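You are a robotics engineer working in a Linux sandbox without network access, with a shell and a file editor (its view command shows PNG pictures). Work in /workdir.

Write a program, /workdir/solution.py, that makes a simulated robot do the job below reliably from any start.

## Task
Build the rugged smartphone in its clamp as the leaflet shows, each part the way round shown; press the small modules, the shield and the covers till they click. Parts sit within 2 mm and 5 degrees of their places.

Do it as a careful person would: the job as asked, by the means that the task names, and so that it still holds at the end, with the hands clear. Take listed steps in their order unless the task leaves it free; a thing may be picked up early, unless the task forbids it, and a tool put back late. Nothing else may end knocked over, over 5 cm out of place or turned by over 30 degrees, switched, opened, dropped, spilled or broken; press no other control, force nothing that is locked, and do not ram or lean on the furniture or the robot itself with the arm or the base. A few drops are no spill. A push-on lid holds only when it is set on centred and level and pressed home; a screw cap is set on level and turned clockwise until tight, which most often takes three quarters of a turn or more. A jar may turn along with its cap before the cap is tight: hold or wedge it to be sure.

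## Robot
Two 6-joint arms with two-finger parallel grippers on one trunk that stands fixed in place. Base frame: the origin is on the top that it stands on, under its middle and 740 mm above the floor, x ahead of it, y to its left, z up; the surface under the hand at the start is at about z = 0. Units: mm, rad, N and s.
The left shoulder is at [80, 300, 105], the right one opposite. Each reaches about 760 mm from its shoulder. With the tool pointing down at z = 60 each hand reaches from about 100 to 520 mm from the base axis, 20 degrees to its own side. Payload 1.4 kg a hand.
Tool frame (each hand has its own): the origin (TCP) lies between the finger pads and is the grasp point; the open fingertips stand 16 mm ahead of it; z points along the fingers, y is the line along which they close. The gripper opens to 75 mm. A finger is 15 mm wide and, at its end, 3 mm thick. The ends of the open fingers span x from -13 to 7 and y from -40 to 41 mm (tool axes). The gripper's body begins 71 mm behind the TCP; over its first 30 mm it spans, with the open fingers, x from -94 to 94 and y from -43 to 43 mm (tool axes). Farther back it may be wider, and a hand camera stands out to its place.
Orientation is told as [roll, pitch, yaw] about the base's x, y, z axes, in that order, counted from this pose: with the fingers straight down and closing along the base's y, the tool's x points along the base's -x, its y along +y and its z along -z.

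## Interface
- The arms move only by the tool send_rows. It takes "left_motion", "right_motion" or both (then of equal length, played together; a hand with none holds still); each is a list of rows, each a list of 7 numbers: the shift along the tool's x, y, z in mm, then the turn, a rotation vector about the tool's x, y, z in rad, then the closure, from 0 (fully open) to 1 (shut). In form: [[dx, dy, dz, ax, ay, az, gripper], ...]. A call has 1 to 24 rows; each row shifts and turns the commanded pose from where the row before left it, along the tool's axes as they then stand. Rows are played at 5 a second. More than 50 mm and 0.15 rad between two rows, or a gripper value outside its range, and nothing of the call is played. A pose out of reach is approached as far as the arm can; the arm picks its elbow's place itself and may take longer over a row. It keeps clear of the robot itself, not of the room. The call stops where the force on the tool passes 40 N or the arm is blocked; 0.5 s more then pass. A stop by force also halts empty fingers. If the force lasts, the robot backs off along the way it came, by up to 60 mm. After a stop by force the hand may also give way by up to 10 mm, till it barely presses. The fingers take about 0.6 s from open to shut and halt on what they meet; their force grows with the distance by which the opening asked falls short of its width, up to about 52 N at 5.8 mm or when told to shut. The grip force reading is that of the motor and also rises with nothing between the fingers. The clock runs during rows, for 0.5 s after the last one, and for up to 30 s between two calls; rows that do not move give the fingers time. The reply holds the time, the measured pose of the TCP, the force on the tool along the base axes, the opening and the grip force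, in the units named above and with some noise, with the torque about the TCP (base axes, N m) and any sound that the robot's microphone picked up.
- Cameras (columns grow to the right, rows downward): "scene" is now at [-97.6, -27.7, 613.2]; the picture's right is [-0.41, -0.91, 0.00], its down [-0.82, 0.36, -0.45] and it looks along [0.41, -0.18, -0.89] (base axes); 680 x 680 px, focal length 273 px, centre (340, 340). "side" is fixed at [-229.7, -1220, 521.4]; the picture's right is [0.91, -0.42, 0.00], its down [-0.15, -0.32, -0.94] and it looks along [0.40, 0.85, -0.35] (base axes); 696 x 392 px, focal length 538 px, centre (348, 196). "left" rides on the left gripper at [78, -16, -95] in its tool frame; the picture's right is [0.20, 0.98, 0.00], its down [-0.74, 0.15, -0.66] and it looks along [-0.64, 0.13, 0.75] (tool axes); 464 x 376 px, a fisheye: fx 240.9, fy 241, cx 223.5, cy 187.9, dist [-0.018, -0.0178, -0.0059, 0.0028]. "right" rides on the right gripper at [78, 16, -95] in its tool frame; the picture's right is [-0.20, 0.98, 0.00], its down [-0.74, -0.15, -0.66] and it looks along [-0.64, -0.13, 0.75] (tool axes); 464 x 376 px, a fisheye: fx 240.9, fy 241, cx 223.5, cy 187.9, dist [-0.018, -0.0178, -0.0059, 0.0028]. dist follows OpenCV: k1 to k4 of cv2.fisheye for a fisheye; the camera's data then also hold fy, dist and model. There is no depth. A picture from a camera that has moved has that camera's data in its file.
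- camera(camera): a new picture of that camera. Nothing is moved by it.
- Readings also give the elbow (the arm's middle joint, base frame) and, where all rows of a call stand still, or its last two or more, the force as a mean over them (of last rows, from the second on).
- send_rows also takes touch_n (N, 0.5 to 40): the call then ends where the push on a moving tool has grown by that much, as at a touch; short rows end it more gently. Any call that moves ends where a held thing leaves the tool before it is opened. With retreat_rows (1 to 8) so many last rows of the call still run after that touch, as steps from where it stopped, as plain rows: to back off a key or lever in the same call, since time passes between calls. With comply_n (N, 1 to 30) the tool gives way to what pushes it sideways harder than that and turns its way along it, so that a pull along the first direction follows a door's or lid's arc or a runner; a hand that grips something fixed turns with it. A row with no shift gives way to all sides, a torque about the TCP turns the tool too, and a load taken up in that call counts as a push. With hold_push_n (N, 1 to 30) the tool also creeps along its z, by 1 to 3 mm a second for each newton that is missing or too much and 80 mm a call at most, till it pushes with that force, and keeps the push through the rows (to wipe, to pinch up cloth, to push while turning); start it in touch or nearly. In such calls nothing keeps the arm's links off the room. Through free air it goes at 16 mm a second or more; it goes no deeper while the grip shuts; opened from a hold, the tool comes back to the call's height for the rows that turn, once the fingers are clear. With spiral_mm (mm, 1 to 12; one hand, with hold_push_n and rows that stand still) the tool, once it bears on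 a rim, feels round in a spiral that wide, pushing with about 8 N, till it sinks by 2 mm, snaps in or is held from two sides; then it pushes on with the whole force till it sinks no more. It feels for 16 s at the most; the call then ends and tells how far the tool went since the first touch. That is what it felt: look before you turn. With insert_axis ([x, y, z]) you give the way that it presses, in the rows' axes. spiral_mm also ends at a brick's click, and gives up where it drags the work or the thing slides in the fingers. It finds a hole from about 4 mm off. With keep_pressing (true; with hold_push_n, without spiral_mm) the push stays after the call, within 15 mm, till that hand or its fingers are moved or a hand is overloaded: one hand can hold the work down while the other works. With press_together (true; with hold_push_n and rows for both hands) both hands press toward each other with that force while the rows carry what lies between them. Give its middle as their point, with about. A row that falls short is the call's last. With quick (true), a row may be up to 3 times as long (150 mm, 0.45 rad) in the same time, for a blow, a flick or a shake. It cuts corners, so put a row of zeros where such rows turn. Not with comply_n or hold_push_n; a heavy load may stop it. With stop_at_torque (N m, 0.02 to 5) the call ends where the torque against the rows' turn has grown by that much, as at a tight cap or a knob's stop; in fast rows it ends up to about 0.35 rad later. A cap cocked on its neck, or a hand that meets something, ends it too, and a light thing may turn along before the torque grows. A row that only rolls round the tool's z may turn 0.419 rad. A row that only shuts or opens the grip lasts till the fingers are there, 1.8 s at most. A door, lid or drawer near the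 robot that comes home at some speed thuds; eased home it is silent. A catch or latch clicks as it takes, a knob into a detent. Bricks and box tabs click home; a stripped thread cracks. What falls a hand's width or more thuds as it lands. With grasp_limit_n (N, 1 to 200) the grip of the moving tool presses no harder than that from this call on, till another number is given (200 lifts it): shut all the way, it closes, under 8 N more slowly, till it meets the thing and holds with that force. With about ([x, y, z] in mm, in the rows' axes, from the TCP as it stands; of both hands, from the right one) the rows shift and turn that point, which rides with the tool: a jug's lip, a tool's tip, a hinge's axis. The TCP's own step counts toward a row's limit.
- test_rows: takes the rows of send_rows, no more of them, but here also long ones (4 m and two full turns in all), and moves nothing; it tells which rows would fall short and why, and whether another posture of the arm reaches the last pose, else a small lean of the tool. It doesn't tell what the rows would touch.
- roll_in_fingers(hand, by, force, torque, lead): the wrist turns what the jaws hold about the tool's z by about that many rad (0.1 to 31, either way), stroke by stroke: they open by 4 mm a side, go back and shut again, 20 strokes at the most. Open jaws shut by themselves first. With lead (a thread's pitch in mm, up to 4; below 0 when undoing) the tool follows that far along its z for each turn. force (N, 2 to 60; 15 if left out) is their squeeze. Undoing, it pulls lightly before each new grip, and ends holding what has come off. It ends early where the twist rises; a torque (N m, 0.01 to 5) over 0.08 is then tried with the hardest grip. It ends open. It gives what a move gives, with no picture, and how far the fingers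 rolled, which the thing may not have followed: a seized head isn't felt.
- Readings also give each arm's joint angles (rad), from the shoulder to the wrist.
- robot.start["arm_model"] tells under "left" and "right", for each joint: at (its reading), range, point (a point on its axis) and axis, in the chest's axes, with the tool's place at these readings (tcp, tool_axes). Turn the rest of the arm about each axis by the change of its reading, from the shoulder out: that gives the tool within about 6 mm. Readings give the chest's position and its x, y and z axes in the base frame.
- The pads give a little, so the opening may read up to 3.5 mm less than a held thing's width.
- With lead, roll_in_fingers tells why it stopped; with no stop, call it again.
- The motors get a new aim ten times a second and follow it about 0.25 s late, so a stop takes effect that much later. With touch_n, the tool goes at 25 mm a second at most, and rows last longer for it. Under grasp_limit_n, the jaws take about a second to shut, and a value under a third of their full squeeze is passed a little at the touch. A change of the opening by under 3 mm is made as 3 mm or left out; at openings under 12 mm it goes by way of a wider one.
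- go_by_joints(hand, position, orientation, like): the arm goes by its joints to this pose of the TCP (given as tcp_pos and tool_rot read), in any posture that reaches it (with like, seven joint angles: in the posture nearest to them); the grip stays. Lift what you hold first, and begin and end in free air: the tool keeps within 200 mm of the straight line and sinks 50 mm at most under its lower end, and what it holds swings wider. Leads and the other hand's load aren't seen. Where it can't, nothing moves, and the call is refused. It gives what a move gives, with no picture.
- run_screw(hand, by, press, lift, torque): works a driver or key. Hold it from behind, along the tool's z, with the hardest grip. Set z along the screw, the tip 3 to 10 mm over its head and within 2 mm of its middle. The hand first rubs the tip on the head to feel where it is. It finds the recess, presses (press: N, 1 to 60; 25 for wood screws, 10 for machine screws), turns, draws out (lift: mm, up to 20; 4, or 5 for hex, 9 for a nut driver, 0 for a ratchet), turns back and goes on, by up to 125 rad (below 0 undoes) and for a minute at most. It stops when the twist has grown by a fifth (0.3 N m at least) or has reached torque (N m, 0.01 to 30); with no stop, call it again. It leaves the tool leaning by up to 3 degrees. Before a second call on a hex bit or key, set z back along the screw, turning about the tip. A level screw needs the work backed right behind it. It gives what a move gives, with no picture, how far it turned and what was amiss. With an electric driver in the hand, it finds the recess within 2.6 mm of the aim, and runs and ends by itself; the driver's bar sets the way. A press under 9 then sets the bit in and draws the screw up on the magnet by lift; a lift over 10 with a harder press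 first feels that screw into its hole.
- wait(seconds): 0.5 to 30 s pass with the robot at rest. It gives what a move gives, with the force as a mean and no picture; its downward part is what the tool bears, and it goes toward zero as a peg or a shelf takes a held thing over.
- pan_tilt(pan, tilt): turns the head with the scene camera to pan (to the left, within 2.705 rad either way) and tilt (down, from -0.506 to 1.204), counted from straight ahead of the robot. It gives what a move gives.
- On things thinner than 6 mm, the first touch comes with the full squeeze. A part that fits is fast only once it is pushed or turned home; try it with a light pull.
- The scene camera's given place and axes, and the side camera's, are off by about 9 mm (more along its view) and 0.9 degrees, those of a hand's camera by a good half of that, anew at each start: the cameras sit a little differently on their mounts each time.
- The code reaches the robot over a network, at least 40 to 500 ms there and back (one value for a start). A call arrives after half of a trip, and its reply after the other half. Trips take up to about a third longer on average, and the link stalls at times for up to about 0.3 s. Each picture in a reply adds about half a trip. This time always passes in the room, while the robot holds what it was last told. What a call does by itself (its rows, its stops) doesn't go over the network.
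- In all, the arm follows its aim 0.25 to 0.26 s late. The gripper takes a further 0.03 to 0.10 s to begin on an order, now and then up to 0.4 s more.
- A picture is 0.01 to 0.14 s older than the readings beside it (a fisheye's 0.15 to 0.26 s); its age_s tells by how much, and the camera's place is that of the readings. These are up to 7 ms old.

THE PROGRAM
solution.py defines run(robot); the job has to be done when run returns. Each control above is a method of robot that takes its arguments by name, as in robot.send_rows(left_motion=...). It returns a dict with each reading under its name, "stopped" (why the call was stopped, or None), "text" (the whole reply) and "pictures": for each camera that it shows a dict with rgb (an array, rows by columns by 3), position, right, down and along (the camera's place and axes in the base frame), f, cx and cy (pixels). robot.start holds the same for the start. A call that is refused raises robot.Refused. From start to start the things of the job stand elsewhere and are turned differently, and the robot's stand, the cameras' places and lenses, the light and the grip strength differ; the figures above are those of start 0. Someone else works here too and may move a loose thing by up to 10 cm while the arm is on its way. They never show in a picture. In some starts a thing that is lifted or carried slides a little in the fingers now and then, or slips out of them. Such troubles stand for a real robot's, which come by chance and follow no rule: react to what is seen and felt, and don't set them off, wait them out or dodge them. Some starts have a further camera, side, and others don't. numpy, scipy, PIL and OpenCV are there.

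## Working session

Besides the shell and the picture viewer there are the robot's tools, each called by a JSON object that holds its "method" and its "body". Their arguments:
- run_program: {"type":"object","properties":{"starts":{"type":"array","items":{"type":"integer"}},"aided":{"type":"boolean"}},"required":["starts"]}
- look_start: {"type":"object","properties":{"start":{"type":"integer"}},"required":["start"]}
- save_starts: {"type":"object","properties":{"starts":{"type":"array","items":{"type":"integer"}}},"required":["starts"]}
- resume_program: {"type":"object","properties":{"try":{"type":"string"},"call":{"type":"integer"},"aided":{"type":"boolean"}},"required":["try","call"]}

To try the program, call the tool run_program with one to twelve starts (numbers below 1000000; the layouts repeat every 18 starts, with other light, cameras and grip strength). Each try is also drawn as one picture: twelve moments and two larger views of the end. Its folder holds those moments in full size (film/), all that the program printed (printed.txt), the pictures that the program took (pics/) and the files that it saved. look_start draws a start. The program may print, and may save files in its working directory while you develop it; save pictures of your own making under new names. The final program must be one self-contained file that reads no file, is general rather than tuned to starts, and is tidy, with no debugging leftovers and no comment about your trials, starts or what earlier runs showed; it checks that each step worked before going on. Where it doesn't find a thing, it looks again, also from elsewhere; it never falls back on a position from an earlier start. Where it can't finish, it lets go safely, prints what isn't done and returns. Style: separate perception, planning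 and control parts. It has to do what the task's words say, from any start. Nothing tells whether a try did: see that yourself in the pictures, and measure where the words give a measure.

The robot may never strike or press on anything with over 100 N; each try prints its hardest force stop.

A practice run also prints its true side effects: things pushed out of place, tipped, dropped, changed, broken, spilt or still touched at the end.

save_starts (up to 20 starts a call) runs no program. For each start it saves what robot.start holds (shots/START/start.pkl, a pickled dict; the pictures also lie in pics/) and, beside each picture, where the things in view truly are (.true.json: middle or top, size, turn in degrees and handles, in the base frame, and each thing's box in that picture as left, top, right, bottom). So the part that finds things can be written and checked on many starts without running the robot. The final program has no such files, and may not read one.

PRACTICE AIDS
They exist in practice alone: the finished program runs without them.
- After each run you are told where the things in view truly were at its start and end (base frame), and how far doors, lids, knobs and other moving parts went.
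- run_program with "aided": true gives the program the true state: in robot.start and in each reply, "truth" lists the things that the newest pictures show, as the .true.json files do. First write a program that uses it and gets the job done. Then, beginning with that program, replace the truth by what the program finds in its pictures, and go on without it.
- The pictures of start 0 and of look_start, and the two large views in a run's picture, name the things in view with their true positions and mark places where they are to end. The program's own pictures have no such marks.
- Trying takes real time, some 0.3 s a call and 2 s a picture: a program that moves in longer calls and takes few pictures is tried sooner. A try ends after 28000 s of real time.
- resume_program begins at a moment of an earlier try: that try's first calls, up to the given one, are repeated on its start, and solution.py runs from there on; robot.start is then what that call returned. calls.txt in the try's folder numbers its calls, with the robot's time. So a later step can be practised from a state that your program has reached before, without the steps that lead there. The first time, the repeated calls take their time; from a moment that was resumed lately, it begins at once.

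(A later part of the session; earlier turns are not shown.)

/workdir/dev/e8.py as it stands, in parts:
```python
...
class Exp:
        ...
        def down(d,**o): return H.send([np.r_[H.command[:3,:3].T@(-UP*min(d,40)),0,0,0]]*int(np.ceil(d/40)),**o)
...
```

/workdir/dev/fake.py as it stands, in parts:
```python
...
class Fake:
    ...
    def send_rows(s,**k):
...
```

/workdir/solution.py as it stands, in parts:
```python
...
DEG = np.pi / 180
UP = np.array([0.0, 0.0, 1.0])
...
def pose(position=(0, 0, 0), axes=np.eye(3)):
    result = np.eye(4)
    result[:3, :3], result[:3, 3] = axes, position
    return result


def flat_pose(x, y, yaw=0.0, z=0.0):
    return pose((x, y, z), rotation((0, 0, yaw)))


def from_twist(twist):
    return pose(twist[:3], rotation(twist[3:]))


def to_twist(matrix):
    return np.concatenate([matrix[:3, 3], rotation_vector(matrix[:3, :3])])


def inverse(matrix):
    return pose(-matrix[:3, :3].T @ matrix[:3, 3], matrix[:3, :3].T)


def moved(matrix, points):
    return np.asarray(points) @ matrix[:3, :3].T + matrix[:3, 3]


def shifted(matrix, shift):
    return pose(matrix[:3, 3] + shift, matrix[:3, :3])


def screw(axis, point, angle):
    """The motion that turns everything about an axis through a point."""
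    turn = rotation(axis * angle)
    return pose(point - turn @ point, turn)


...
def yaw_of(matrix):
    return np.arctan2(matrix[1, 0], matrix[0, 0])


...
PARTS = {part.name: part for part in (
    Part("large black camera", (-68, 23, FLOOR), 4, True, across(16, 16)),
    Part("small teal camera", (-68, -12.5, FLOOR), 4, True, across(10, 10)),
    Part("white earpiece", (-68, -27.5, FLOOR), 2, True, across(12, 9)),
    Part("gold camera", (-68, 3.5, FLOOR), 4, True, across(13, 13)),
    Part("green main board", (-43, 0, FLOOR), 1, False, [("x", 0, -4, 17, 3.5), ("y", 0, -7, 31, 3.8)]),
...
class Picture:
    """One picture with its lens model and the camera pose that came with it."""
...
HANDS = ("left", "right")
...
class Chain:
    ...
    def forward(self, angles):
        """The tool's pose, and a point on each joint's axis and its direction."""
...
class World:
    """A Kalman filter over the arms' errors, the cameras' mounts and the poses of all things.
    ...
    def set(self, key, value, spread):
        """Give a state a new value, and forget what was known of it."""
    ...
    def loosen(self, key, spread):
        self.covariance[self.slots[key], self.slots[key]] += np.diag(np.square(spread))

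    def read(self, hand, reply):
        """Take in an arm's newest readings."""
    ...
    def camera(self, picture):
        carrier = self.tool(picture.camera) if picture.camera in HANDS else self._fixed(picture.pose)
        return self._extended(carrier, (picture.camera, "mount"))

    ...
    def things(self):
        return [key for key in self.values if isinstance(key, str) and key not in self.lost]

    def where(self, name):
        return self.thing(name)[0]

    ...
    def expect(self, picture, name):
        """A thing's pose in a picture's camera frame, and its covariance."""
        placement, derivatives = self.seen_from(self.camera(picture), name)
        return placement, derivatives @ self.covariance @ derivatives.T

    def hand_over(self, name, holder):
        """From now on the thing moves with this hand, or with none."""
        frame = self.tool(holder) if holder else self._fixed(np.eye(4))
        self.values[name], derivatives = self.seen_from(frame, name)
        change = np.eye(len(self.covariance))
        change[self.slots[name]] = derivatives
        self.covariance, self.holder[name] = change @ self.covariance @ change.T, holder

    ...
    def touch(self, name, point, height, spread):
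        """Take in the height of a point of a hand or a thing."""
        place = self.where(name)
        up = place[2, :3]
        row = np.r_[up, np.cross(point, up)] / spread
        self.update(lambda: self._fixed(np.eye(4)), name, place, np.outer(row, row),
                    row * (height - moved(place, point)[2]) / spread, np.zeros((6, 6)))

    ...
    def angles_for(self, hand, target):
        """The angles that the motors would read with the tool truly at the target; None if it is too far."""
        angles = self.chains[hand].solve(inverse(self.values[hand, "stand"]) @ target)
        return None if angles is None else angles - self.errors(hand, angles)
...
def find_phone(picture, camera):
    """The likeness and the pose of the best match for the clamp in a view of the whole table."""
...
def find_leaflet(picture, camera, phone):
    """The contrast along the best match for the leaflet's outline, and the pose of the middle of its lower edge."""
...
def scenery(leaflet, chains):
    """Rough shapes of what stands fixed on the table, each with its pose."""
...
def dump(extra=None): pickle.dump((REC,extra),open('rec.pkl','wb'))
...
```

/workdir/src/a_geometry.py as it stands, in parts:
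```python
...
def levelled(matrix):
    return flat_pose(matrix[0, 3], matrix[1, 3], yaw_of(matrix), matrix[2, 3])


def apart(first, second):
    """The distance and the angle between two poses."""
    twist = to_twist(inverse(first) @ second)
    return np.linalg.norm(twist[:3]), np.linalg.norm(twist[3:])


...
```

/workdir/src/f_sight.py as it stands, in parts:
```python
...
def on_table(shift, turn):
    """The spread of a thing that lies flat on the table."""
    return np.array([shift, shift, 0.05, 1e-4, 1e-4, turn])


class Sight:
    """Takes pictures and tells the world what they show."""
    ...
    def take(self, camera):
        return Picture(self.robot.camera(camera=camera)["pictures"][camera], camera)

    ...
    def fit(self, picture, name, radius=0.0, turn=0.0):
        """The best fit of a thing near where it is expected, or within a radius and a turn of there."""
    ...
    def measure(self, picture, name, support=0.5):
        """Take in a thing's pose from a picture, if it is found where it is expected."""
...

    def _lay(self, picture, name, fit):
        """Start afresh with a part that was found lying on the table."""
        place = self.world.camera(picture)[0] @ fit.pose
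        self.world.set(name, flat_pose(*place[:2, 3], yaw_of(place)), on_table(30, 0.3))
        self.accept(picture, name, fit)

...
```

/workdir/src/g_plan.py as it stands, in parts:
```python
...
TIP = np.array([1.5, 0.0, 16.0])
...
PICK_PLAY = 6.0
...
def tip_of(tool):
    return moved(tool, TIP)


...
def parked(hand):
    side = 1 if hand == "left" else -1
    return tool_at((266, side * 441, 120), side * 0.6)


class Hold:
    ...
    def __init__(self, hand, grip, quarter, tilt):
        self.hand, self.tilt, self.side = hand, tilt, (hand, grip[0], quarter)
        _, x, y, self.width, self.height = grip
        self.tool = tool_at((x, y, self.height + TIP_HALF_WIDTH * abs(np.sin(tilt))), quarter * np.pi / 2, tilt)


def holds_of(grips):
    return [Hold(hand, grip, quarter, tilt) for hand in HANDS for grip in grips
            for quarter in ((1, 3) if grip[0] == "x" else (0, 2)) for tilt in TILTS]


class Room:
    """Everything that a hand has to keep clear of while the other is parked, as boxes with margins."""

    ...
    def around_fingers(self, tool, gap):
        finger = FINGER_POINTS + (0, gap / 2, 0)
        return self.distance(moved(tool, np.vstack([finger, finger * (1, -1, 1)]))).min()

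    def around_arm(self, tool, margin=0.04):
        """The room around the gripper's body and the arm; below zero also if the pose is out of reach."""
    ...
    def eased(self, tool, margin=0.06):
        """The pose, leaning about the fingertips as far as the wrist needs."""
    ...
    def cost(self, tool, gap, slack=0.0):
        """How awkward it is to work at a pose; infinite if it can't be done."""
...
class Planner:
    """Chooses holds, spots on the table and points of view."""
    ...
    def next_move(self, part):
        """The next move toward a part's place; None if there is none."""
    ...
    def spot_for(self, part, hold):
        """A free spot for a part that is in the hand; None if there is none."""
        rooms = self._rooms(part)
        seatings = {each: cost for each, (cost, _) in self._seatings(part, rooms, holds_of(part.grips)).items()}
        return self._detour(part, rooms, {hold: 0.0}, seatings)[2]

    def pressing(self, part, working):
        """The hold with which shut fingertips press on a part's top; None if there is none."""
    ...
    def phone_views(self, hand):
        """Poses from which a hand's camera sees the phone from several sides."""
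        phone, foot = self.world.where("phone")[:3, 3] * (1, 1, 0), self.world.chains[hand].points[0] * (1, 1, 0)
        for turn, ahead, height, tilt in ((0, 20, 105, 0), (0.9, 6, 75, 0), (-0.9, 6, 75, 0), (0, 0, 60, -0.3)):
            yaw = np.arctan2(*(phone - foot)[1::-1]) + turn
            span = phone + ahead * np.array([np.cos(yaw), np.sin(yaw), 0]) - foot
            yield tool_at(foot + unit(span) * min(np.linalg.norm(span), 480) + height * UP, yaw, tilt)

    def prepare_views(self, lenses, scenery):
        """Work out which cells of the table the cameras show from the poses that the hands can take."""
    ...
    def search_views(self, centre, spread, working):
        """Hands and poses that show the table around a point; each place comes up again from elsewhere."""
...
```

```bash
cd /workdir && cat > src/h_hand.py <<'E'
# ======================================================================================
# Control: one hand
# ======================================================================================

FULL_GAP = 75.0
STIFFNESS = 0.55
STILL = np.zeros(6)


class Hand:
    """Moves a hand to true poses. command is the pose that the motors were last told."""

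    def __init__(self, robot, world, name):
        self.robot, self.world, self.name = robot, world, name
        self.command, self.closure, self.reply = world.postures[name].tool, 0.0, robot.start

    def tool(self):
        return self.world.where(self.name)

    def gap(self):
        return self.world.gaps[self.name]

    def push(self):
        """The force with which the tool bears down."""
        return self.reply[self.name + "_contact_force"][2]

    def send(self, rows, **options):
        """Play twists from the commanded pose on; tells whether all of them were played."""
        for first in range(0, len(rows), 24):
            batch = rows[first:first + 24]
            self.reply = self.robot.send_rows(
                **{self.name + "_motion": [[*map(float, row), self.closure] for row in batch]}, **options)
            self.world.read(self.name, self.reply)
            self.world.sounds += re.findall("snap|pop", str(self.reply.get("heard")))
            CALL(self, batch, options)
            if self.reply["stopped"] or "out of reach" in self.reply["text"]:
                self.command = self.world.postures[self.name].tool
                return False
            for row in batch:
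                self.command = self.command @ from_twist(row)
        return True

    def play(self, commands, step=45.0, **options):
        rows, before = [], self.command
        for command in commands:
            twist = to_twist(inverse(before) @ command)
            count = int(max(np.linalg.norm(twist[:3]) / step, np.linalg.norm(twist[3:]) / 0.145)) + 1
            between = [before @ from_twist(twist * i / count) for i in range(count + 1)]
            rows += [to_twist(inverse(a) @ b) for a, b in zip(between, between[1:])]
            before = command
        return self.send(rows, **options)

    def shift(self, vector, **options):
        return self.play([shifted(self.command, vector)], **options)

    def follow(self, poses, **options):
        """Go through true poses, as far as the model of the arm's errors tells."""
        chain = self.world.chains[self.name]
        angles = [self.world.angles_for(self.name, tool) for tool in poses]
        return self.play([chain.forward(each)[0] for each in angles if each is not None], **options)

    def nudge(self, target, gain=1.0):
        """Move the command by what the tool lacks of a true pose."""
        return self.play([self.command @ from_twist(gain * to_twist(inverse(self.tool()) @ target))], 20.0)

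    def miss(self, target):
        """How far the fingertips are from a pose: sideways, upward and in angle."""
        error = tip_of(self.tool()) - tip_of(target)
        return np.hypot(*error[:2]), error[2], apart(target, self.tool())[1]

    def settle(self, target, sideways, upward, turn=0.015, tries=12):
        """Nudge the hand, whose joints stick and jump, till it is near enough to a true pose."""
        for attempt in range(tries):
            aside, above, turned = self.miss(target)
            if aside <= sideways and abs(above) <= upward and turned <= turn:
                return True
            if not self.nudge(target, max(0.8 ** attempt, 0.6)):
                break
        return False

    def touch_down(self):
        """Go down till the tool doesn't follow any more."""
        for _ in range(4):
            height = tip_of(self.tool())[2]
            if not self.shift(-6 * UP) or height - tip_of(self.tool())[2] < 3 or self.push() > 5:
                break

    def feel_in(self):
        """Let the robot feel a part into its place and push it home; tells whether it felt it go in."""
        self.send([STILL] * 2, hold_push_n=12, spiral_mm=2.5, insert_axis=list(map(float, self.command[:3, :3].T @ -UP)))
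        if self.reply["stopped"]:
            return True
        for _ in range(4):
            if self.push() > 3:
                self.shift(0.7 * UP * self.push() / STIFFNESS)
        self.command = self.world.postures[self.name].tool
        return False

    def ease_in(self, target):
        """Bear lightly on the rim of a part's place, and nudge the part toward it till it drops in."""
        self.nudge(shifted(target, -2 * UP))
        for _ in range(8):
            error = tip_of(target) - tip_of(self.tool())
            if error[2] > -0.3:
                break
            if not self.shift(error * (1, 1, 0) - UP * (self.push() < 2.5)):
                break

    def relax(self):
        """Command the pose that the tool has, so that it pushes on nothing."""
        self.play([self.world.postures[self.name].tool])

    def set_gap(self, gap, **options):
        self.closure = float(np.clip(1 - gap / FULL_GAP, 0, 1))
        return self.send([STILL], **options)
E
cat > src/i_job.py <<'E'
# ======================================================================================
# Control: the job
# ======================================================================================


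class Setback(Exception):
    """A step didn't work; the job goes on from how things stand."""


class Unfinished(Exception):
    """The job can't go on."""


class Job:
    """One hand works at a time, while the other is parked."""

    def __init__(self, robot):
        self.robot, self.world, self.working = robot, World(robot.start), None
        self.sight, self.planner = Sight(robot, self.world), Planner(self.world)
        self.hands = {name: Hand(robot, self.world, name) for name in HANDS}
        self.clicked = set()

    # ---- Getting about

    def travel(self, hand, tool, gap=None):
        if self.working not in (None, hand):
            self.park(self.working)
        self.working = hand
        if gap is not None:
            hand.closure = 1 - min(gap, FULL_GAP) / FULL_GAP
        for _ in range(3):
            room = Room(self.world, hand.name)
            route = room.route(hand.tool(), room.eased(tool, 0.02), max(gap or 0, hand.gap()))
            arrived = hand.follow(route + route[-1:])
            self.check_grip(hand)
            if arrived:
                return
        raise Setback("the way is blocked")

    def park(self, hand):
        self.working = hand
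        self.travel(hand, parked(hand.name))
        self.working = None

    def rise(self, hand, height):
        room = Room(self.world, hand.name)
        hand.follow([room.eased(shifted(hand.tool(), UP * height), 0.02)], step=20.0)

    # ---- Looking

    def find_clamp(self):
        """Find the phone with the head's camera, turning the head if need be."""
        for pan, tilt in ((None, None), (0.0, 1.05), (0.5, 1.05), (-0.5, 1.05), (0.0, 0.8)):
            if pan is not None:
                self.robot.pan_tilt(pan=pan, tilt=tilt)
            picture = self.sight.take("scene")
            likeness, place = find_phone(picture, picture.pose)
            NOTE("phone", likeness, place[:2, 3])
            if likeness > 0.45:
                self.world.set("phone", place, on_table(15, 0.04))
                self.world.leaflet = find_leaflet([(picture, picture.pose)], place)
                return picture
        raise Unfinished("the phone in its clamp was not found")

    def get_bearings(self):
        """Find the phone and the leaflet, and learn the errors of the arms and cameras from views of the phone."""
        world, sight = self.world, self.sight
        lenses = {name: Picture(self.robot.start["pictures"][name], name) for name in HANDS}
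        for name, hand in self.hands.items():
            sight.measure(lenses[name], name, 0.4)
            self.park(hand)
        overview, views = self.find_clamp(), []
        for name, hand in self.hands.items():
            for tool in self.planner.phone_views(name):
                self.travel(hand, tool)
                if "phone" in sight.look(name):
                    views.append((sight.picture, inverse(world.expect(sight.picture, "phone")[0])))
        if len(views) < 2:
            raise Unfinished("the phone could not be made out from near by")
        sight.measure(overview, "phone", 0.3)
        views.append((overview, inverse(world.expect(overview, "phone")[0])))
        phone = world.where("phone")
        world.leaflet = find_leaflet([(picture, phone @ camera) for picture, camera in views], phone)
        sight.scenery = scenery(world.leaflet, world.chains)
        self.planner.prepare_views(lenses, sight.scenery)

    def search(self, names, centre, spread, limit):
        """Look over the table, first around a point, till the parts are found; tells whether they are."""
        views = self.planner.search_views(centre, spread, self.working and self.working.name)
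        for name, tool in itertools.islice(views, limit):
            self.travel(self.hands[name], tool, 0)
            self.sight.look(name)
            if set(names) <= set(self.world.things()):
                return True
        return False

    def find_again(self, part):
        known = part.name in self.world.values
        centre = self.world.where(part.name if known else "phone")[:3, 3]
        if known:
            self.world.set(part.name, flat_pose(*centre[:2]), on_table(50, 1))
            self.world.lost.add(part.name)
        if not self.search([part.name], centre, 70 if known else 400, 30):
            raise Unfinished(f"the {part.name} was not found")

    # ---- Handling a part

    def held_by(self, hand):
        return next((PARTS[name] for name in self.world.things() if self.world.holder[name] == hand.name), None)

    def check_grip(self, hand):
        part = self.held_by(hand)
        if part and hand.gap() < 4:
            self.world.hand_over(part.name, None)
            self.world.lost.add(part.name)
            self.rise(hand, 15)
            raise Setback(f"the {part.name} slipped out of the fingers")

    def watch(self, hand, part):
        """Measure a part in the hand, and what is around it."""
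        self.check_grip(hand)
        self.world.loosen(part.name, [0.15, 0.15, 0.15, 0.008, 0.008, 0.005])
        return part.name in self.sight.look(hand.name, part.name)

    def approach(self, move):
        """Bring the open fingers over a part; tells whether it still lies as the move needs it."""
        world, name, hold, hand = self.world, move.part.name, move.hold, self.hands[move.hold.hand]
        before = world.where(name)
        self.travel(hand, shifted(levelled(before) @ hold.tool, 35 * UP), hold.width + 12)
        if name not in self.sight.look(hand.name, name, anew=True):
            raise Setback(f"the {name} is not where it was")
        shift, turn = apart(before, world.where(name))
        room, tool = Room(world, hand.name, name), levelled(world.where(name)) @ hold.tool
        least = hold.width + (2 if world.holder[name] else PICK_PLAY)
        if turn > 0.2 or shift > 12 or (shift > 1.5 and room.cost(tool, least) == np.inf):
            return False
        gaps = np.arange(min(hold.width + 12, FULL_GAP), least, -3)
        gap = next((gap for gap in gaps if room.around_fingers(tool, gap) > 1), least)
        if gap < hand.gap() - 2:
            hand.set_gap(gap)
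        return True

    def pick(self, move):
        world, part, hold, hand = self.world, move.part, move.hold, self.hands[move.hold.hand]

        def at(lift):
            return shifted(levelled(world.where(part.name)) @ hold.tool, UP * lift)

        surface, opening = world.holder[part.name], hand.gap()
        hover = (part.size[2] + 4 - hold.height) + (3 if surface else 0)
        hand.follow([at(hover)], step=20.0)
        if part.name not in self.sight.look(hand.name, part.name):
            raise Setback(f"the {part.name} is not where it was")
        hand.settle(at(hover), 1.0, 2.0)
        hand.settle(at(0), 0.9, 1.5, tries=4)
        self.sight.look(hand.name, part.name)
        if not surface and hold.height < 4.6 and hold.tilt == 0 and part.name != "green main board":
            hand.nudge(at(-hold.height - 6))
            height = tip_of(hand.tool())[2] + 0.1 * max(hand.push(), 0)
            NOTE("touch", height)
            if abs(height) < 2.5:
                world.touch(hand.name, TIP, -0.1 * max(hand.push(), 0), 0.3)
            hand.shift(UP * (hold.height + 6))
        for _ in range(3):
            hand.settle(at(0), min(1.0, (opening - hold.width) / 3), 0.5)
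            hand.set_gap(0, grasp_limit_n=part.squeeze)
            if abs(hand.gap() - hold.width + 1.1) > 2.2:
                break
            world.hand_over(part.name, hand.name)
            world.values[part.name] = hold.centred(world.values[part.name])
            world.loosen(part.name, [0.7, 0.7, 0.15, 0.012, 0.012, 0.04])
            seen = self.watch(hand, part)
            tip = tip_of(inverse(world.values[part.name])) - tip_of(hold.tool)
            NOTE("grip", part.name, tip, hand.gap() - hold.width)
            if seen and np.hypot(*tip[:2]) < 3 and -1.8 < tip[2] < min(part.size[2] - hold.height - 1.8, 2.5):
                self.rise(hand, 20)
                self.watch(hand, part)
                return
            world.hand_over(part.name, surface)
            hand.set_gap(opening)
            world.loosen(part.name, on_table(0.7, 0.03))
            self.sight.look(hand.name, part.name)
        hand.set_gap(opening)
        self.rise(hand, 25)
        world.loosen(part.name, on_table(3, 0.2))
        self.planner.setbacks[part.name, hold.side] += 1
        raise Setback(f"no good grip on the {part.name}")

    def release(self, hand, part, surface):
        """Open as far as there is room, and lift the fingers off."""
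        world = self.world
        world.hand_over(part.name, surface)
        width = hand.gap() + 1.1
        room = Room(world, hand.name, part.name).around_fingers(hand.tool(), width)
        hand.set_gap(width + np.clip(2 * room, 3, 8))
        self.rise(hand, 20)
        world.loosen(part.name, [0.7, 0.7, 0.7, 0.03, 0.03, 0.03])

    def lay_down(self, hand, part, spot):
        world = self.world

        def at(lift):
            return shifted(spot, UP * lift) @ inverse(world.values[part.name])

        self.travel(hand, at(25))
        self.watch(hand, part)
        hand.settle(at(6), 2.0, 2.0)
        hand.nudge(at(0))
        hand.touch_down()
        self.check_grip(hand)
        world.touch(part.name, np.zeros(3), -0.1 * max(hand.push(), 0), 0.7)
        hand.relax()
        self.release(hand, part, None)
        self.sight.lay(part.name)
        self.sight.look(hand.name, part.name)

    def misfit(self, part):
        """How far a part is from its place sideways, and how high its highest corner stands over it."""
        aside, above, lean = part.misfit(inverse(self.world.where("phone")) @ self.world.where(part.name))
        NOTE("misfit", part.name, aside, above, lean / DEG)
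        return aside, above + 0.5 * lean * part.radius

    def listen(self, part):
        """Note whether a part has clicked home, or come loose again, since this was last asked."""
        for sound in self.world.sounds:
            (self.clicked.add if sound == "snap" else self.clicked.discard)(part.name)
        self.world.sounds.clear()
        return part.name in self.clicked

    def insert(self, move):
        """Set the part in the hand into its place; tells whether it went in."""
        world, part, hand = self.world, move.part, self.hands[move.hold.hand]

        def at(lift):
            return shifted(world.where("phone") @ move.place, UP * lift) @ inverse(world.values[part.name])

        self.travel(hand, at(part.depth + 18))
        self.watch(hand, part)
        for attempt in range(5):
            room = Room(world, hand.name, part.name)
            NOTE("room", room.around_fingers(at(0), move.hold.width), room.around_arm(at(0), 0.01))
            if room.around_fingers(at(0), move.hold.width) < -1.5 or room.around_arm(at(0), 0.01) < -5:
                return False
            hand.settle(at(part.depth + 9), 0.8, 1.5)
            self.watch(hand, part)
            entry = part.depth + 2.5
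            hand.settle(at(entry), 0.6, 1.0)
            self.watch(hand, part)
            hand.settle(at(entry - 0.5), 0.45, 1.0)
            self.check_grip(hand)
            world.sounds.clear()
            if part.module and attempt % 2 == 0:
                hand.feel_in()
            else:
                hand.ease_in(at(0))
            if self.listen(part):
                return True
            self.check_grip(hand)
            hand.relax()
            world.loosen(part.name, [0.3, 0.3, 0.5, 0.03, 0.03, 0.015])
            self.watch(hand, part)
            aside, above = self.misfit(part)
            if self.listen(part) or aside < 1.1 and above < 0.8:
                return True
            self.rise(hand, part.depth + 8)
        return False

    def deliver(self, move):
        """Take the part in the hand where the move says, or else back to the table."""
        part, hand = move.part, self.hands[move.hold.hand]
        if move.spot is not None:
            self.planner.setbacks[part.name, "detour"] += 1
            self.lay_down(hand, part, move.spot)
        elif self.insert(move):
            self.release(hand, part, "phone")
            if self.listen(part):
                self.world.set(part.name, move.place, [0.4, 0.4, 0.3, 0.01, 0.01, 0.02], "phone")
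            self.sight.look(hand.name, part.name)
        else:
            self.planner.setbacks[part.name, move.hold.side] += 1
            self.lay_down(hand, part, self.planner.spot_for(part, move.hold))

    def press(self, part):
        """Press on a part that lies in its place with the shut fingertips."""
        world, hold = self.world, self.planner.pressing(part, self.working and self.working.name)
        if not hold:
            raise Unfinished(f"there is no room to press the {part.name}")
        hand = self.hands[hold.hand]
        self.planner.setbacks[part.name, "press", hold.side] += 1
        self.planner.setbacks[part.name, "press"] += 1

        def at(lift):
            return shifted(levelled(world.where(part.name)) @ hold.tool, UP * lift)

        shift, turn = apart(hand.tool(), at(15))
        if hand is self.working and shift < 25 and turn < 0.3:
            hand.set_gap(0)
        else:
            self.travel(hand, at(15), 0)
        hand.settle(at(8), 1.5, 2.0, 0.03)
        self.sight.look(hand.name, part.name)
        for force in (24, 34):
            hand.settle(at(2.5), 0.8, 1.5, 0.03)
            hand.shift(-85 * UP, touch_n=force)
            hand.command = world.postures[hand.name].tool
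            self.rise(hand, 6)
            if self.listen(part):
                break
        self.rise(hand, 14)
        world.loosen(part.name, [0.5, 0.5, 0.7, 0.03, 0.03, 0.02])
        self.sight.look(hand.name, part.name)

    # ---- The steps of the leaflet

    def advance(self, part):
        """Do the next thing that a part needs; tells whether it needs nothing more."""
        world, setbacks = self.world, self.planner.setbacks
        if part.name not in world.things():
            self.find_again(part)
        if world.holder[part.name] == "phone":
            aside, above = self.misfit(part)
            if part.name in self.clicked or not part.clicks and aside < 1.3 and above < 1.0:
                return True
            if part.clicks and aside < 1.5 and above < 2.5 and setbacks[part.name, "press"] < 2:
                self.press(part)
                return False
            setbacks[part.name, "press"] = 0
        move = self.planner.next_move(part)
        if not move:
            raise Unfinished(f"no way was found to handle the {part.name}")
        NOTE("MOVE", move.part.name, move.hold.side, move.hold.tilt, "spot" if move.place is None else "place")
        if self.approach(move):
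            self.pick(move)
            self.deliver(move)
        return False

    def build(self):
        self.get_bearings()
        self.search(PARTS, self.world.where("phone")[:3, 3], 300, 24)
        for part in PARTS.values():
            NOTE("PART", part.name)
            for _ in range(14):
                try:
                    if self.advance(part):
                        break
                except Setback as setback:
                    print(f"Setback: {setback}.")
                    NOTE("SETBACK", setback)
            else:
                raise Unfinished(f"the {part.name} would not go into its place")
            self.world.seated.add(part.name)

    def finish(self):
        if self.working:
            self.park(self.working)


def run(robot):
    job = Job(robot)
    try:
        job.build()
        print("The phone is built.")
    except (Unfinished, Setback, robot.Refused) as reason:
        print(f"Stopped: {reason}. Not done:", ", ".join(name for name in PARTS if name not in job.world.seated))
    job.finish()
E
python - <<'E'
import re
p='/workdir/src/g_plan.py'; s=open(p).read()
s=s.replace('''quarter * np.pi / 2, tilt)


def holds_of''','''quarter * np.pi / 2, tilt)

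    def centred(self, in_tool):
        """A part's pose in the tool's frame, once the shutting fingers have squared and centred it."""
        middle = moved(in_tool, tip_of(self.tool))
        turn = np.cross(in_tool[:3, :3] @ self.tool[:3, 1], (0, 1, 0))
        return shifted(screw(turn, middle, 1.0) @ in_tool, (0, -middle[1], 0))


def holds_of''')
open(p,'w').write(s)
p='/workdir/src/f_sight.py'; s=open(p).read()
s=s.replace('''    def _lay(self, picture, name, fit):
        """Start afresh with a part that was found lying on the table."""
        place = self.world.camera(picture)[0] @ fit.pose
''','''    def lay(self, name):
        """Take it that a part which was let go has come to lie flat on the table."""
        place = self.world.where(name)
        self.world.set(name, flat_pose(*place[:2, 3], yaw_of(place)), on_table(2.5, 0.06))

    def _lay(self, picture, name, fit):
        """Start afresh with a part that was found lying on the table."""
        place = self.world.camera(picture)[0] @ fit.pose
''')
open(p,'w').write(s)
E
cat > dev/hooks.py <<'E'


import pickle, time, traceback
np.set_printoptions(precision=2,suppress=True,linewidth=200)
LOGF=open('log.txt','w'); REC=[]; VIEWS=[]; JOB=[]
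def _f(a):
    if isinstance(a,(float,np.floating)): return '%.2f'%a
    if isinstance(a,(list,tuple)): return '('+' '.join(_f(x) for x in a)+')'
    return re.sub(r'\s+',' ',str(a)).replace('[ ','[').replace(' ]',']')
def LOG(*a): print(*[x if isinstance(x,str) else _f(x) for x in a],file=LOGF,flush=True)
def TRUE(name):
    t=JOB[0].robot.truth.get(name) if JOB else None
    return '' if not t else 'TRUE %s yaw %s tilt %s z %s'%(t['centre'][:2],t['yaw'],t['tilt'],t.get('foot_top_z'))
def NOTE(*a):
    if a[0]=='look': a=a+('#%d'%(len(REC)-1),)
    if a[0] in('misfit','found','lost'): a=a+(TRUE(a[1]),)
    LOG(*a)
def TRACE(name,fit,good): LOG('    fit %-20s sup %.2f n %d sur %.1f %s'%(name,fit.support,fit.count,fit.surprise,'' if good else 'REJECTED'))
def CALL(hand,rows,options):
    r=hand.reply; h=hand.name
    LOG('  %s t%.1f n%d'%(h[0],r['t'],len(rows)),np.sum(rows,0)[:3],*[k for k in options if k in('spiral_mm','touch_n')],'tip',tip_of(hand.tool()),'F',r[h+'_contact_force'],'gap',r[h+'_finger_gap'],'STOP '+r['stopped'].split('): ')[-1][:60] if r['stopped'] else '','HEARD %s'%r['heard'] if r.get('heard') else '','REACH' if 'out of reach' in r['text'] else '')
class Rec:
    Refused=None
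    def __init__(s,robot): s.r=robot; s.start=robot.start; s.Refused=robot.Refused; s.truth={}; s.note(robot.start); REC.append(('start',{},robot.start))
    def note(s,r):
        for t in r.get('truth') or []: s.truth[t['name']]=t
    def __getattr__(s,n):
        def f(**k):
            r=getattr(s.r,n)(**k); s.note(r); REC.append((n,k,r))
            if n!='send_rows' and r.get('heard'): LOG('HEARD',n,r['heard'])
            return r
        return f
_init,_look,_run=Job.__init__,Sight.look,run
def init(s,r): JOB.append(s); _init(s,r)
def look(s,h,focus=None,anew=False):
    i=len(REC); r=_look(s,h,focus,anew); w=s.world
    VIEWS.append((i,h,str(focus),dict(w.gaps),{n:w.expect(s.picture,n) for n in w.things()+[h]},{n:w.where(n) for n in w.things()+[h]})); return r
Job.__init__,Sight.look=init,look
def run(robot):
    t=time.process_time()
    try: _run(Rec(robot))
    except Exception: LOG(traceback.format_exc()); print(traceback.format_exc()[-700:])
    finally:
        pickle.dump((REC,VIEWS),open('rec.pkl','wb')); print('calls',len(REC),'pics',len(VIEWS),'cpu %.0f'%(time.process_time()-t))
E
cat > dev/mk.sh <<'E'
#!/bin/bash
cd /workdir; for f in src/[a-y]_*.py; do cat $f; echo; echo; done | cat - dev/hooks.py "$@" > solution.py; python -m py_compile solution.py
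E
chmod +x dev/mk.sh; dev/mk.sh; df -h /workdir | tail -1; du -sh runs
```

```text
/dev/vda        252G  2.9G   79G   4% /
1.3G	runs
```

{"method": "run_program", "body": {"starts": [0,3], "aided": true}}

```text
start 0: the program ran to its end; ended at 3366 s after 3206 calls; force stops 0; side effects: none; picture: runs/015_start0/film.png
truly, at the start (base frame, mm): green main board middle [193.0, 18.0, 4.0], turned 5.0 degrees; silver battery middle [109.0, 69.0, 5.0], turned 41.0 degrees; large black camera middle [351.0, -106.0, 4.0], turned -136.0 degrees; gold camera middle [322.0, 42.0, 4.0], turned 40.0 degrees; white earpiece middle [374.0, -7.0, 4.0], turned -77.0 degrees; loudspeaker middle [355.0, -204.0, 4.0], turned -64.0 degrees; blue charging module middle [355.0, -276.0, 4.0], turned -103.0 degrees; yellow card reader middle [244.0, -436.0, 3.0], turned -24.0 degrees; silver buzzer middle [186.0, -473.0, 3.0], turned 51.0 degrees; black camera cover middle [378.0, -391.0, 7.0], turned 180.0 degrees; grey speaker cover middle [278.0, -334.0, 7.0], turned -164.0 degrees; orange battery door middle [174.0, -348.0, 7.0], turned 157.0 degrees; copper shield middle [172.0, 164.0, 3.0], turned 75.0 degrees; leaflet middle [511.0, -123.0, 133.0], turned -91.0 degrees
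truly, at the end (base frame, mm): silver battery middle [275.0, -103.0, 23.0], turned -90.0 degrees; large black camera middle [298.0, -32.0, 23.0], turned -90.0 degrees; loudspeaker middle [295.0, -156.0, 22.0], turned -90.0 degrees; blue charging module middle [268.0, -170.0, 22.0], turned 89.0 degrees; yellow card reader middle [270.0, -146.0, 21.0], turned -89.0 degrees; silver buzzer middle [249.0, -147.0, 21.0], turned -89.0 degrees; red headphone jack middle [248.0, -169.0, 22.0], turned 90.0 degrees; black camera cover middle [275.0, -46.0, 28.0], turned -90.0 degrees; grey speaker cover middle [275.0, -157.0, 28.0], turned -90.0 degrees; orange battery door middle [275.0, -103.0, 28.0], turned 89.0 degrees; copper shield middle [268.0, -57.0, 24.0], turned -90.0 degrees; leaflet middle [522.0, -124.0, 133.0], turned -91.0 degrees
Setback: no good grip on the silver buzzer.
The phone is built.
calls 3207 pics 589 cpu 329

start 3: the program ran to its end; ended at 4812 s after 4015 calls; force stops 0; side effects: none; picture: runs/015_start3/film.png
truly, at the start (base frame, mm): green main board middle [514.0, 317.0, 4.0], turned 96.0 degrees; silver battery middle [192.0, 316.0, 5.0], turned 25.0 degrees; large black camera middle [171.0, 51.0, 4.0], turned -134.0 degrees; gold camera middle [279.0, 176.0, 4.0], turned 75.0 degrees; small teal camera middle [347.0, 210.0, 4.0], turned -114.0 degrees; white earpiece middle [443.0, -44.0, 4.0], turned -134.0 degrees; loudspeaker middle [487.0, -295.0, 4.0], turned -160.0 degrees; blue charging module middle [465.0, 123.0, 4.0], turned 169.0 degrees; yellow card reader middle [452.0, -7.0, 3.0], turned -104.0 degrees; silver buzzer middle [465.0, -89.0, 3.0], turned 179.0 degrees; red headphone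 jack middle [293.0, 306.0, 4.0], turned 41.0 degrees; black camera cover middle [311.0, -327.0, 7.0], turned 62.0 degrees; grey speaker cover middle [192.0, -179.0, 7.0], turned -36.0 degrees; orange battery door middle [381.0, -176.0, 7.0], turned -24.0 degrees; copper shield middle [363.0, 266.0, 3.0], turned -39.0 degrees; leaflet middle [615.0, 31.0, 133.0], turned -89.0 degrees
truly, at the end (base frame, mm): green main board middle [377.0, 93.0, 23.0], turned -90.0 degrees; silver battery middle [192.0, 316.0, 5.0], turned 25.0 degrees; large black camera middle [398.0, 118.0, 23.0], turned 90.0 degrees; gold camera middle [378.0, 118.0, 23.0], turned 1.0 degrees; small teal camera middle [362.0, 118.0, 23.0], turned 180.0 degrees; white earpiece middle [347.0, 118.0, 22.0], turned -90.0 degrees; loudspeaker middle [487.0, -295.0, 4.0], turned -160.0 degrees; blue charging module middle [465.0, 123.0, 4.0], turned 169.0 degrees; yellow card reader middle [452.0, -7.0, 3.0], turned -104.0 degrees; silver buzzer middle [465.0, -89.0, 3.0], turned 179.0 degrees; red headphone jack middle [299.0, 48.0, 4.0], turned 23.0 degrees; black camera cover middle [311.0, -327.0, 7.0], turned 62.0 degrees; grey speaker cover middle [192.0, -179.0, 7.0], turned -36.0 degrees; orange battery door middle [381.0, -176.0, 7.0], turned -24.0 degrees; copper shield middle [370.0, 93.0, 25.0], turned -91.0 degrees
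Setback: no good grip on the red headphone jack.
Setback: no good grip on the red headphone jack.
Setback: no good grip on the red headphone jack.
Setback: the red headphone jack is not where it was.
Setback: the red headphone jack is not where it was.
Setback: the red headphone jack is not where it was.
Stopped: the red headphone jack would not go into its place. Not done: red headphone jack, blue charging module, loudspeaker, silver buzzer, yellow card reader, silver battery, black camera cover, grey speaker cover, orange battery door
calls 4016 pics 649 cpu 622
```

```bash
cd /workdir; for r in 015_start0 015_start3; do echo == $r; awk '/^PART/{if(p)print p,c,l; p=$0;c=0;l=0} /^  [lr] t/{c++} /^look/{l++} END{print p,c,l}' runs/$r/log.txt; done; grep -E "^(PART|MOVE|SETBACK|misfit|grip|touch|lost|found|detour|direct|room)" runs/015_start0/log.txt | cut -c1-150 | head -120
```

```text
== 015_start0
PART large black camera 24 9
PART small teal camera 22 9
PART white earpiece 40 11
PART gold camera 17 9
PART green main board 125 33
PART copper shield 183 35
PART red headphone jack 27 9
PART blue charging module 26 9
PART loudspeaker 267 61
PART silver buzzer 44 22
PART yellow card reader 20 9
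PART silver battery 48 16
PART black camera cover 290 58
PART grey speaker cover 1342 263
PART orange battery door 124 24
== 015_start3
PART large black camera 22 9
PART small teal camera 265 55
PART white earpiece 47 19
PART gold camera 28 9
PART green main board 838 167
PART copper shield 1136 179
PART red headphone jack 1001 194
found orange battery door 0.53 [174.1 -349.14] False TRUE [174.0, -348.0] yaw 157.0 tilt 0 z [0.0, 14.0]
found grey speaker cover 0.63 [278.34 -333.31] False TRUE [278.0, -334.0] yaw -164.0 tilt 0 z [0.0, 14.0]
found green main board 0.57 [190.72 19.29] False TRUE [193.0, 18.0] yaw 5.0 tilt 0 z [0.0, 7.0]
found large black camera 0.46 [349.21 -104.05] False TRUE [351.0, -106.0] yaw -136.0 tilt 0 z [0.0, 9.0]
found gold camera 0.52 [318.77 44.64] False TRUE [322.0, 42.0] yaw 40.0 tilt 0 z [0.0, 9.0]
found red headphone jack 0.45 [184.61 -85.63] False TRUE [187.0, -87.0] yaw -59.0 tilt 0 z [0.0, 7.0]
found blue charging module 0.71 [355.42 -274.77] False TRUE [355.0, -276.0] yaw -103.0 tilt 0 z [0.0, 7.0]
found white earpiece 0.69 [371.67 -4.] False TRUE [374.0, -7.0] yaw -77.0 tilt 0 z [0.0, 7.0]
found small teal camera 0.57 [162.69 -231.84] False TRUE [164.0, -233.0] yaw -169.0 tilt 0 z [0.0, 9.0]
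found silver battery 0.47 [105.85 72.96] False TRUE [109.0, 69.0] yaw 41.0 tilt 0 z [0.0, 9.0]
found copper shield 0.73 [168.43 168.96] False TRUE [172.0, 164.0] yaw 75.0 tilt 0 z [0.0, 6.0]
found loudspeaker 0.52 [352.5 -201.87] False TRUE [355.0, -204.0] yaw -64.0 tilt 0 z [0.0, 8.0]
found yellow card reader 0.67 [241.47 -434.8] False TRUE [244.0, -436.0] yaw -24.0 tilt 0 z [0.0, 7.0]
found silver buzzer 0.37 [182.57 -472.44] False TRUE [186.0, -473.0] yaw 51.0 tilt 0 z [0.0, 7.0]
found black camera cover 0.66 [373.07 -390.86] False TRUE [378.0, -391.0] yaw 180.0 tilt 0 z [0.0, 14.0]
PART large black camera
direct 0.02
MOVE large black camera (right x 1) 0.00 place
touch -0.97
grip large black camera [-0.41 -1.25 2.06] -1.00
room 3.29 80.98
misfit large black camera 0.15 0.03 0.05 TRUE [298.0, -32.0] yaw -90.0 tilt 0 z [18.0, 27.0]
PART small teal camera
direct 0.00
MOVE small teal camera (right x 1) 0.00 place
found white earpiece 0.35 [371.16 -5.4] True TRUE [374.0, -7.0] yaw -77.0 tilt 0 z [0.0, 7.0]
touch 1.49
found white earpiece 0.32 [371.32 -5.09] True TRUE [374.0, -7.0] yaw -77.0 tilt 0 z [0.0, 7.0]
grip small teal camera [-0.27 -0.92 -0.11] -1.20
found white earpiece 0.35 [369.48 -6.74] True TRUE [374.0, -7.0] yaw -77.0 tilt 0 z [0.0, 7.0]
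room 3.35 76.87
misfit small teal camera 0.14 -0.01 0.14 TRUE [262.0, -32.0] yaw 90.0 tilt 0 z [18.0, 27.0]
PART white earpiece
direct 0.21
MOVE white earpiece (right x 3) -0.12 place
grip white earpiece [0.1 0.04 -4.03] -1.10
grip white earpiece [0.27 0.26 0.54] -1.10
room 2.44 79.63
misfit white earpiece 0.12 -0.05 0.10 TRUE [247.0, -32.0] yaw -89.0 tilt 0 z [18.0, 25.0]
PART gold camera
direct 0.13
MOVE gold camera (left x 3) 0.00 place
found blue charging module 0.48 [352.33 -276.11] True TRUE [355.0, -276.0] yaw -103.0 tilt 0 z [0.0, 7.0]
found blue charging module 0.51 [352.12 -277.66] True TRUE [355.0, -276.0] yaw -103.0 tilt 0 z [0.0, 7.0]
touch 0.12
found blue charging module 0.55 [351.87 -276.14] True TRUE [355.0, -276.0] yaw -103.0 tilt 0 z [0.0, 7.0]
grip gold camera [-0.45 1.35 -0.23] -1.10
found blue charging module 0.49 [351.96 -275.93] True TRUE [355.0, -276.0] yaw -103.0 tilt 0 z [0.0, 7.0]
room 2.56 76.13
misfit gold camera 0.24 -0.04 0.47 TRUE [278.0, -32.0] yaw 88.0 tilt 0 z [18.0, 27.0]
PART green main board
direct 0.00
MOVE green main board (right x 1) 0.00 place
grip green main board [-0.18 0.17 -0.56] -1.00
found blue charging module 0.69 [351.79 -274.32] True TRUE [355.0, -276.0] yaw -103.0 tilt 0 z [0.0, 7.0]
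room 6.85 77.54
misfit green main board 0.76 0.81 0.54 TRUE [275.0, -57.0] yaw -90.0 tilt 1 z [18.0, 26.0]
room 6.80 77.17
misfit green main board 0.78 2.84 2.13 TRUE [277.0, -57.0] yaw -90.0 tilt 2 z [19.0, 28.0]
room 6.59 76.63
misfit green main board 0.88 1.11 0.80 TRUE [275.0, -57.0] yaw -90.0 tilt 0 z [18.0, 25.0]
room 6.48 76.23
misfit green main board 0.74 2.47 2.83 TRUE [276.0, -57.0] yaw -90.0 tilt 2 z [19.0, 27.0]
room 6.37 75.85
misfit green main board 0.92 1.04 0.49 TRUE [275.0, -57.0] yaw -90.0 tilt 0 z [18.0, 25.0]
direct 0.00
MOVE green main board (right y 2) 0.00 place
grip green main board [0.92 -0.22 -0.76] -1.10
room 6.98 76.11
misfit green main board 0.68 0.60 0.64 TRUE [275.0, -57.0] yaw -90.0 tilt 0 z [18.0, 25.0]
misfit green main board 0.81 0.70 0.39 TRUE [275.0, -57.0] yaw -90.0 tilt 0 z [18.0, 25.0]
PART copper shield
direct 0.51
MOVE copper shield (left x 3) 0.00 place
touch 1.62
grip copper shield [-0.57 -0.43 0.33] -1.30
room 1.48 77.20
found red headphone jack 0.44 [181.6 -83.98] True TRUE [187.0, -87.0] yaw -59.0 tilt 0 z [0.0, 7.0]
found red headphone jack 0.45 [181.5 -83.87] True TRUE [187.0, -87.0] yaw -59.0 tilt 0 z [0.0, 7.0]
found red headphone jack 0.45 [181.45 -83.8] True TRUE [187.0, -87.0] yaw -59.0 tilt 0 z [0.0, 7.0]
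misfit copper shield 1.67 1.77 3.09 TRUE [268.0, -57.0] yaw 90.0 tilt 4 z [21.0, 30.0]
room 1.89 76.08
found red headphone jack 0.42 [181.34 -83.9] True TRUE [187.0, -87.0] yaw -59.0 tilt 0 z [0.0, 7.0]
misfit copper shield 0.56 6.34 1.45 TRUE [268.0, -58.0] yaw 87.0 tilt 5 z [25.0, 33.0]
room 1.26 77.55
misfit copper shield 0.84 5.13 0.69 TRUE [268.0, -58.0] yaw 88.0 tilt 6 z [23.0, 32.0]
room 1.44 77.57
misfit copper shield 0.42 2.05 0.74 TRUE [268.0, -57.0] yaw 89.0 tilt 3 z [21.0, 29.0]
room 1.58 78.16
misfit copper shield 0.90 2.76 0.54 TRUE [268.0, -57.0] yaw 89.0 tilt 2 z [21.0, 29.0]
direct 0.16
MOVE copper shield (right x 1) 0.00 place
touch -0.35
grip copper shield [-0.67 0.44 1.14] -1.30
found grey speaker cover 0.62 [274.26 -331.45] True TRUE [278.0, -334.0] yaw -164.0 tilt 0 z [0.0, 14.0]
room 1.78 81.16
misfit copper shield 0.51 0.01 1.13 TRUE [268.0, -57.0] yaw -90.0 tilt 0 z [22.0, 28.0]
misfit copper shield 0.38 0.20 2.54 TRUE [268.0, -57.0] yaw -90.0 tilt 0 z [22.0, 28.0]
misfit copper shield 1.40 -0.24 6.99 TRUE [268.0, -57.0] yaw -90.0 tilt 0 z [21.0, 27.0]
PART red headphone jack
direct 0.02
MOVE red headphone jack (right y 0) 0.00 place
touch -0.27
grip red headphone jack [-0.18 0.19 0.42] -1.20
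room 2.15 76.39
misfit red headphone jack 0.27 -0.02 0.07 TRUE [248.0, -169.0] yaw 90.0 tilt 0 z [18.0, 25.0]
PART blue charging module
direct 0.00
MOVE blue charging module (right y 0) 0.00 place
touch -0.20
grip blue charging module [-0.73 0.46 0.33] -1.10
room 5.05 78.99
misfit blue charging module 0.20 0.07 0.20 TRUE [268.0, -170.0] yaw 89.0 tilt 0 z [18.0, 25.0]
PART loudspeaker
direct 0.00
MOVE loudspeaker (right x 1) 0.00 place
touch -0.32
grip loudspeaker [-0.33 0.38 -0.25] -1.00
room 3.05 74.37
misfit loudspeaker 0.96 0.66 1.25 TRUE [295.0, -156.0] yaw -90.0 tilt 1 z [19.0, 28.0]
```

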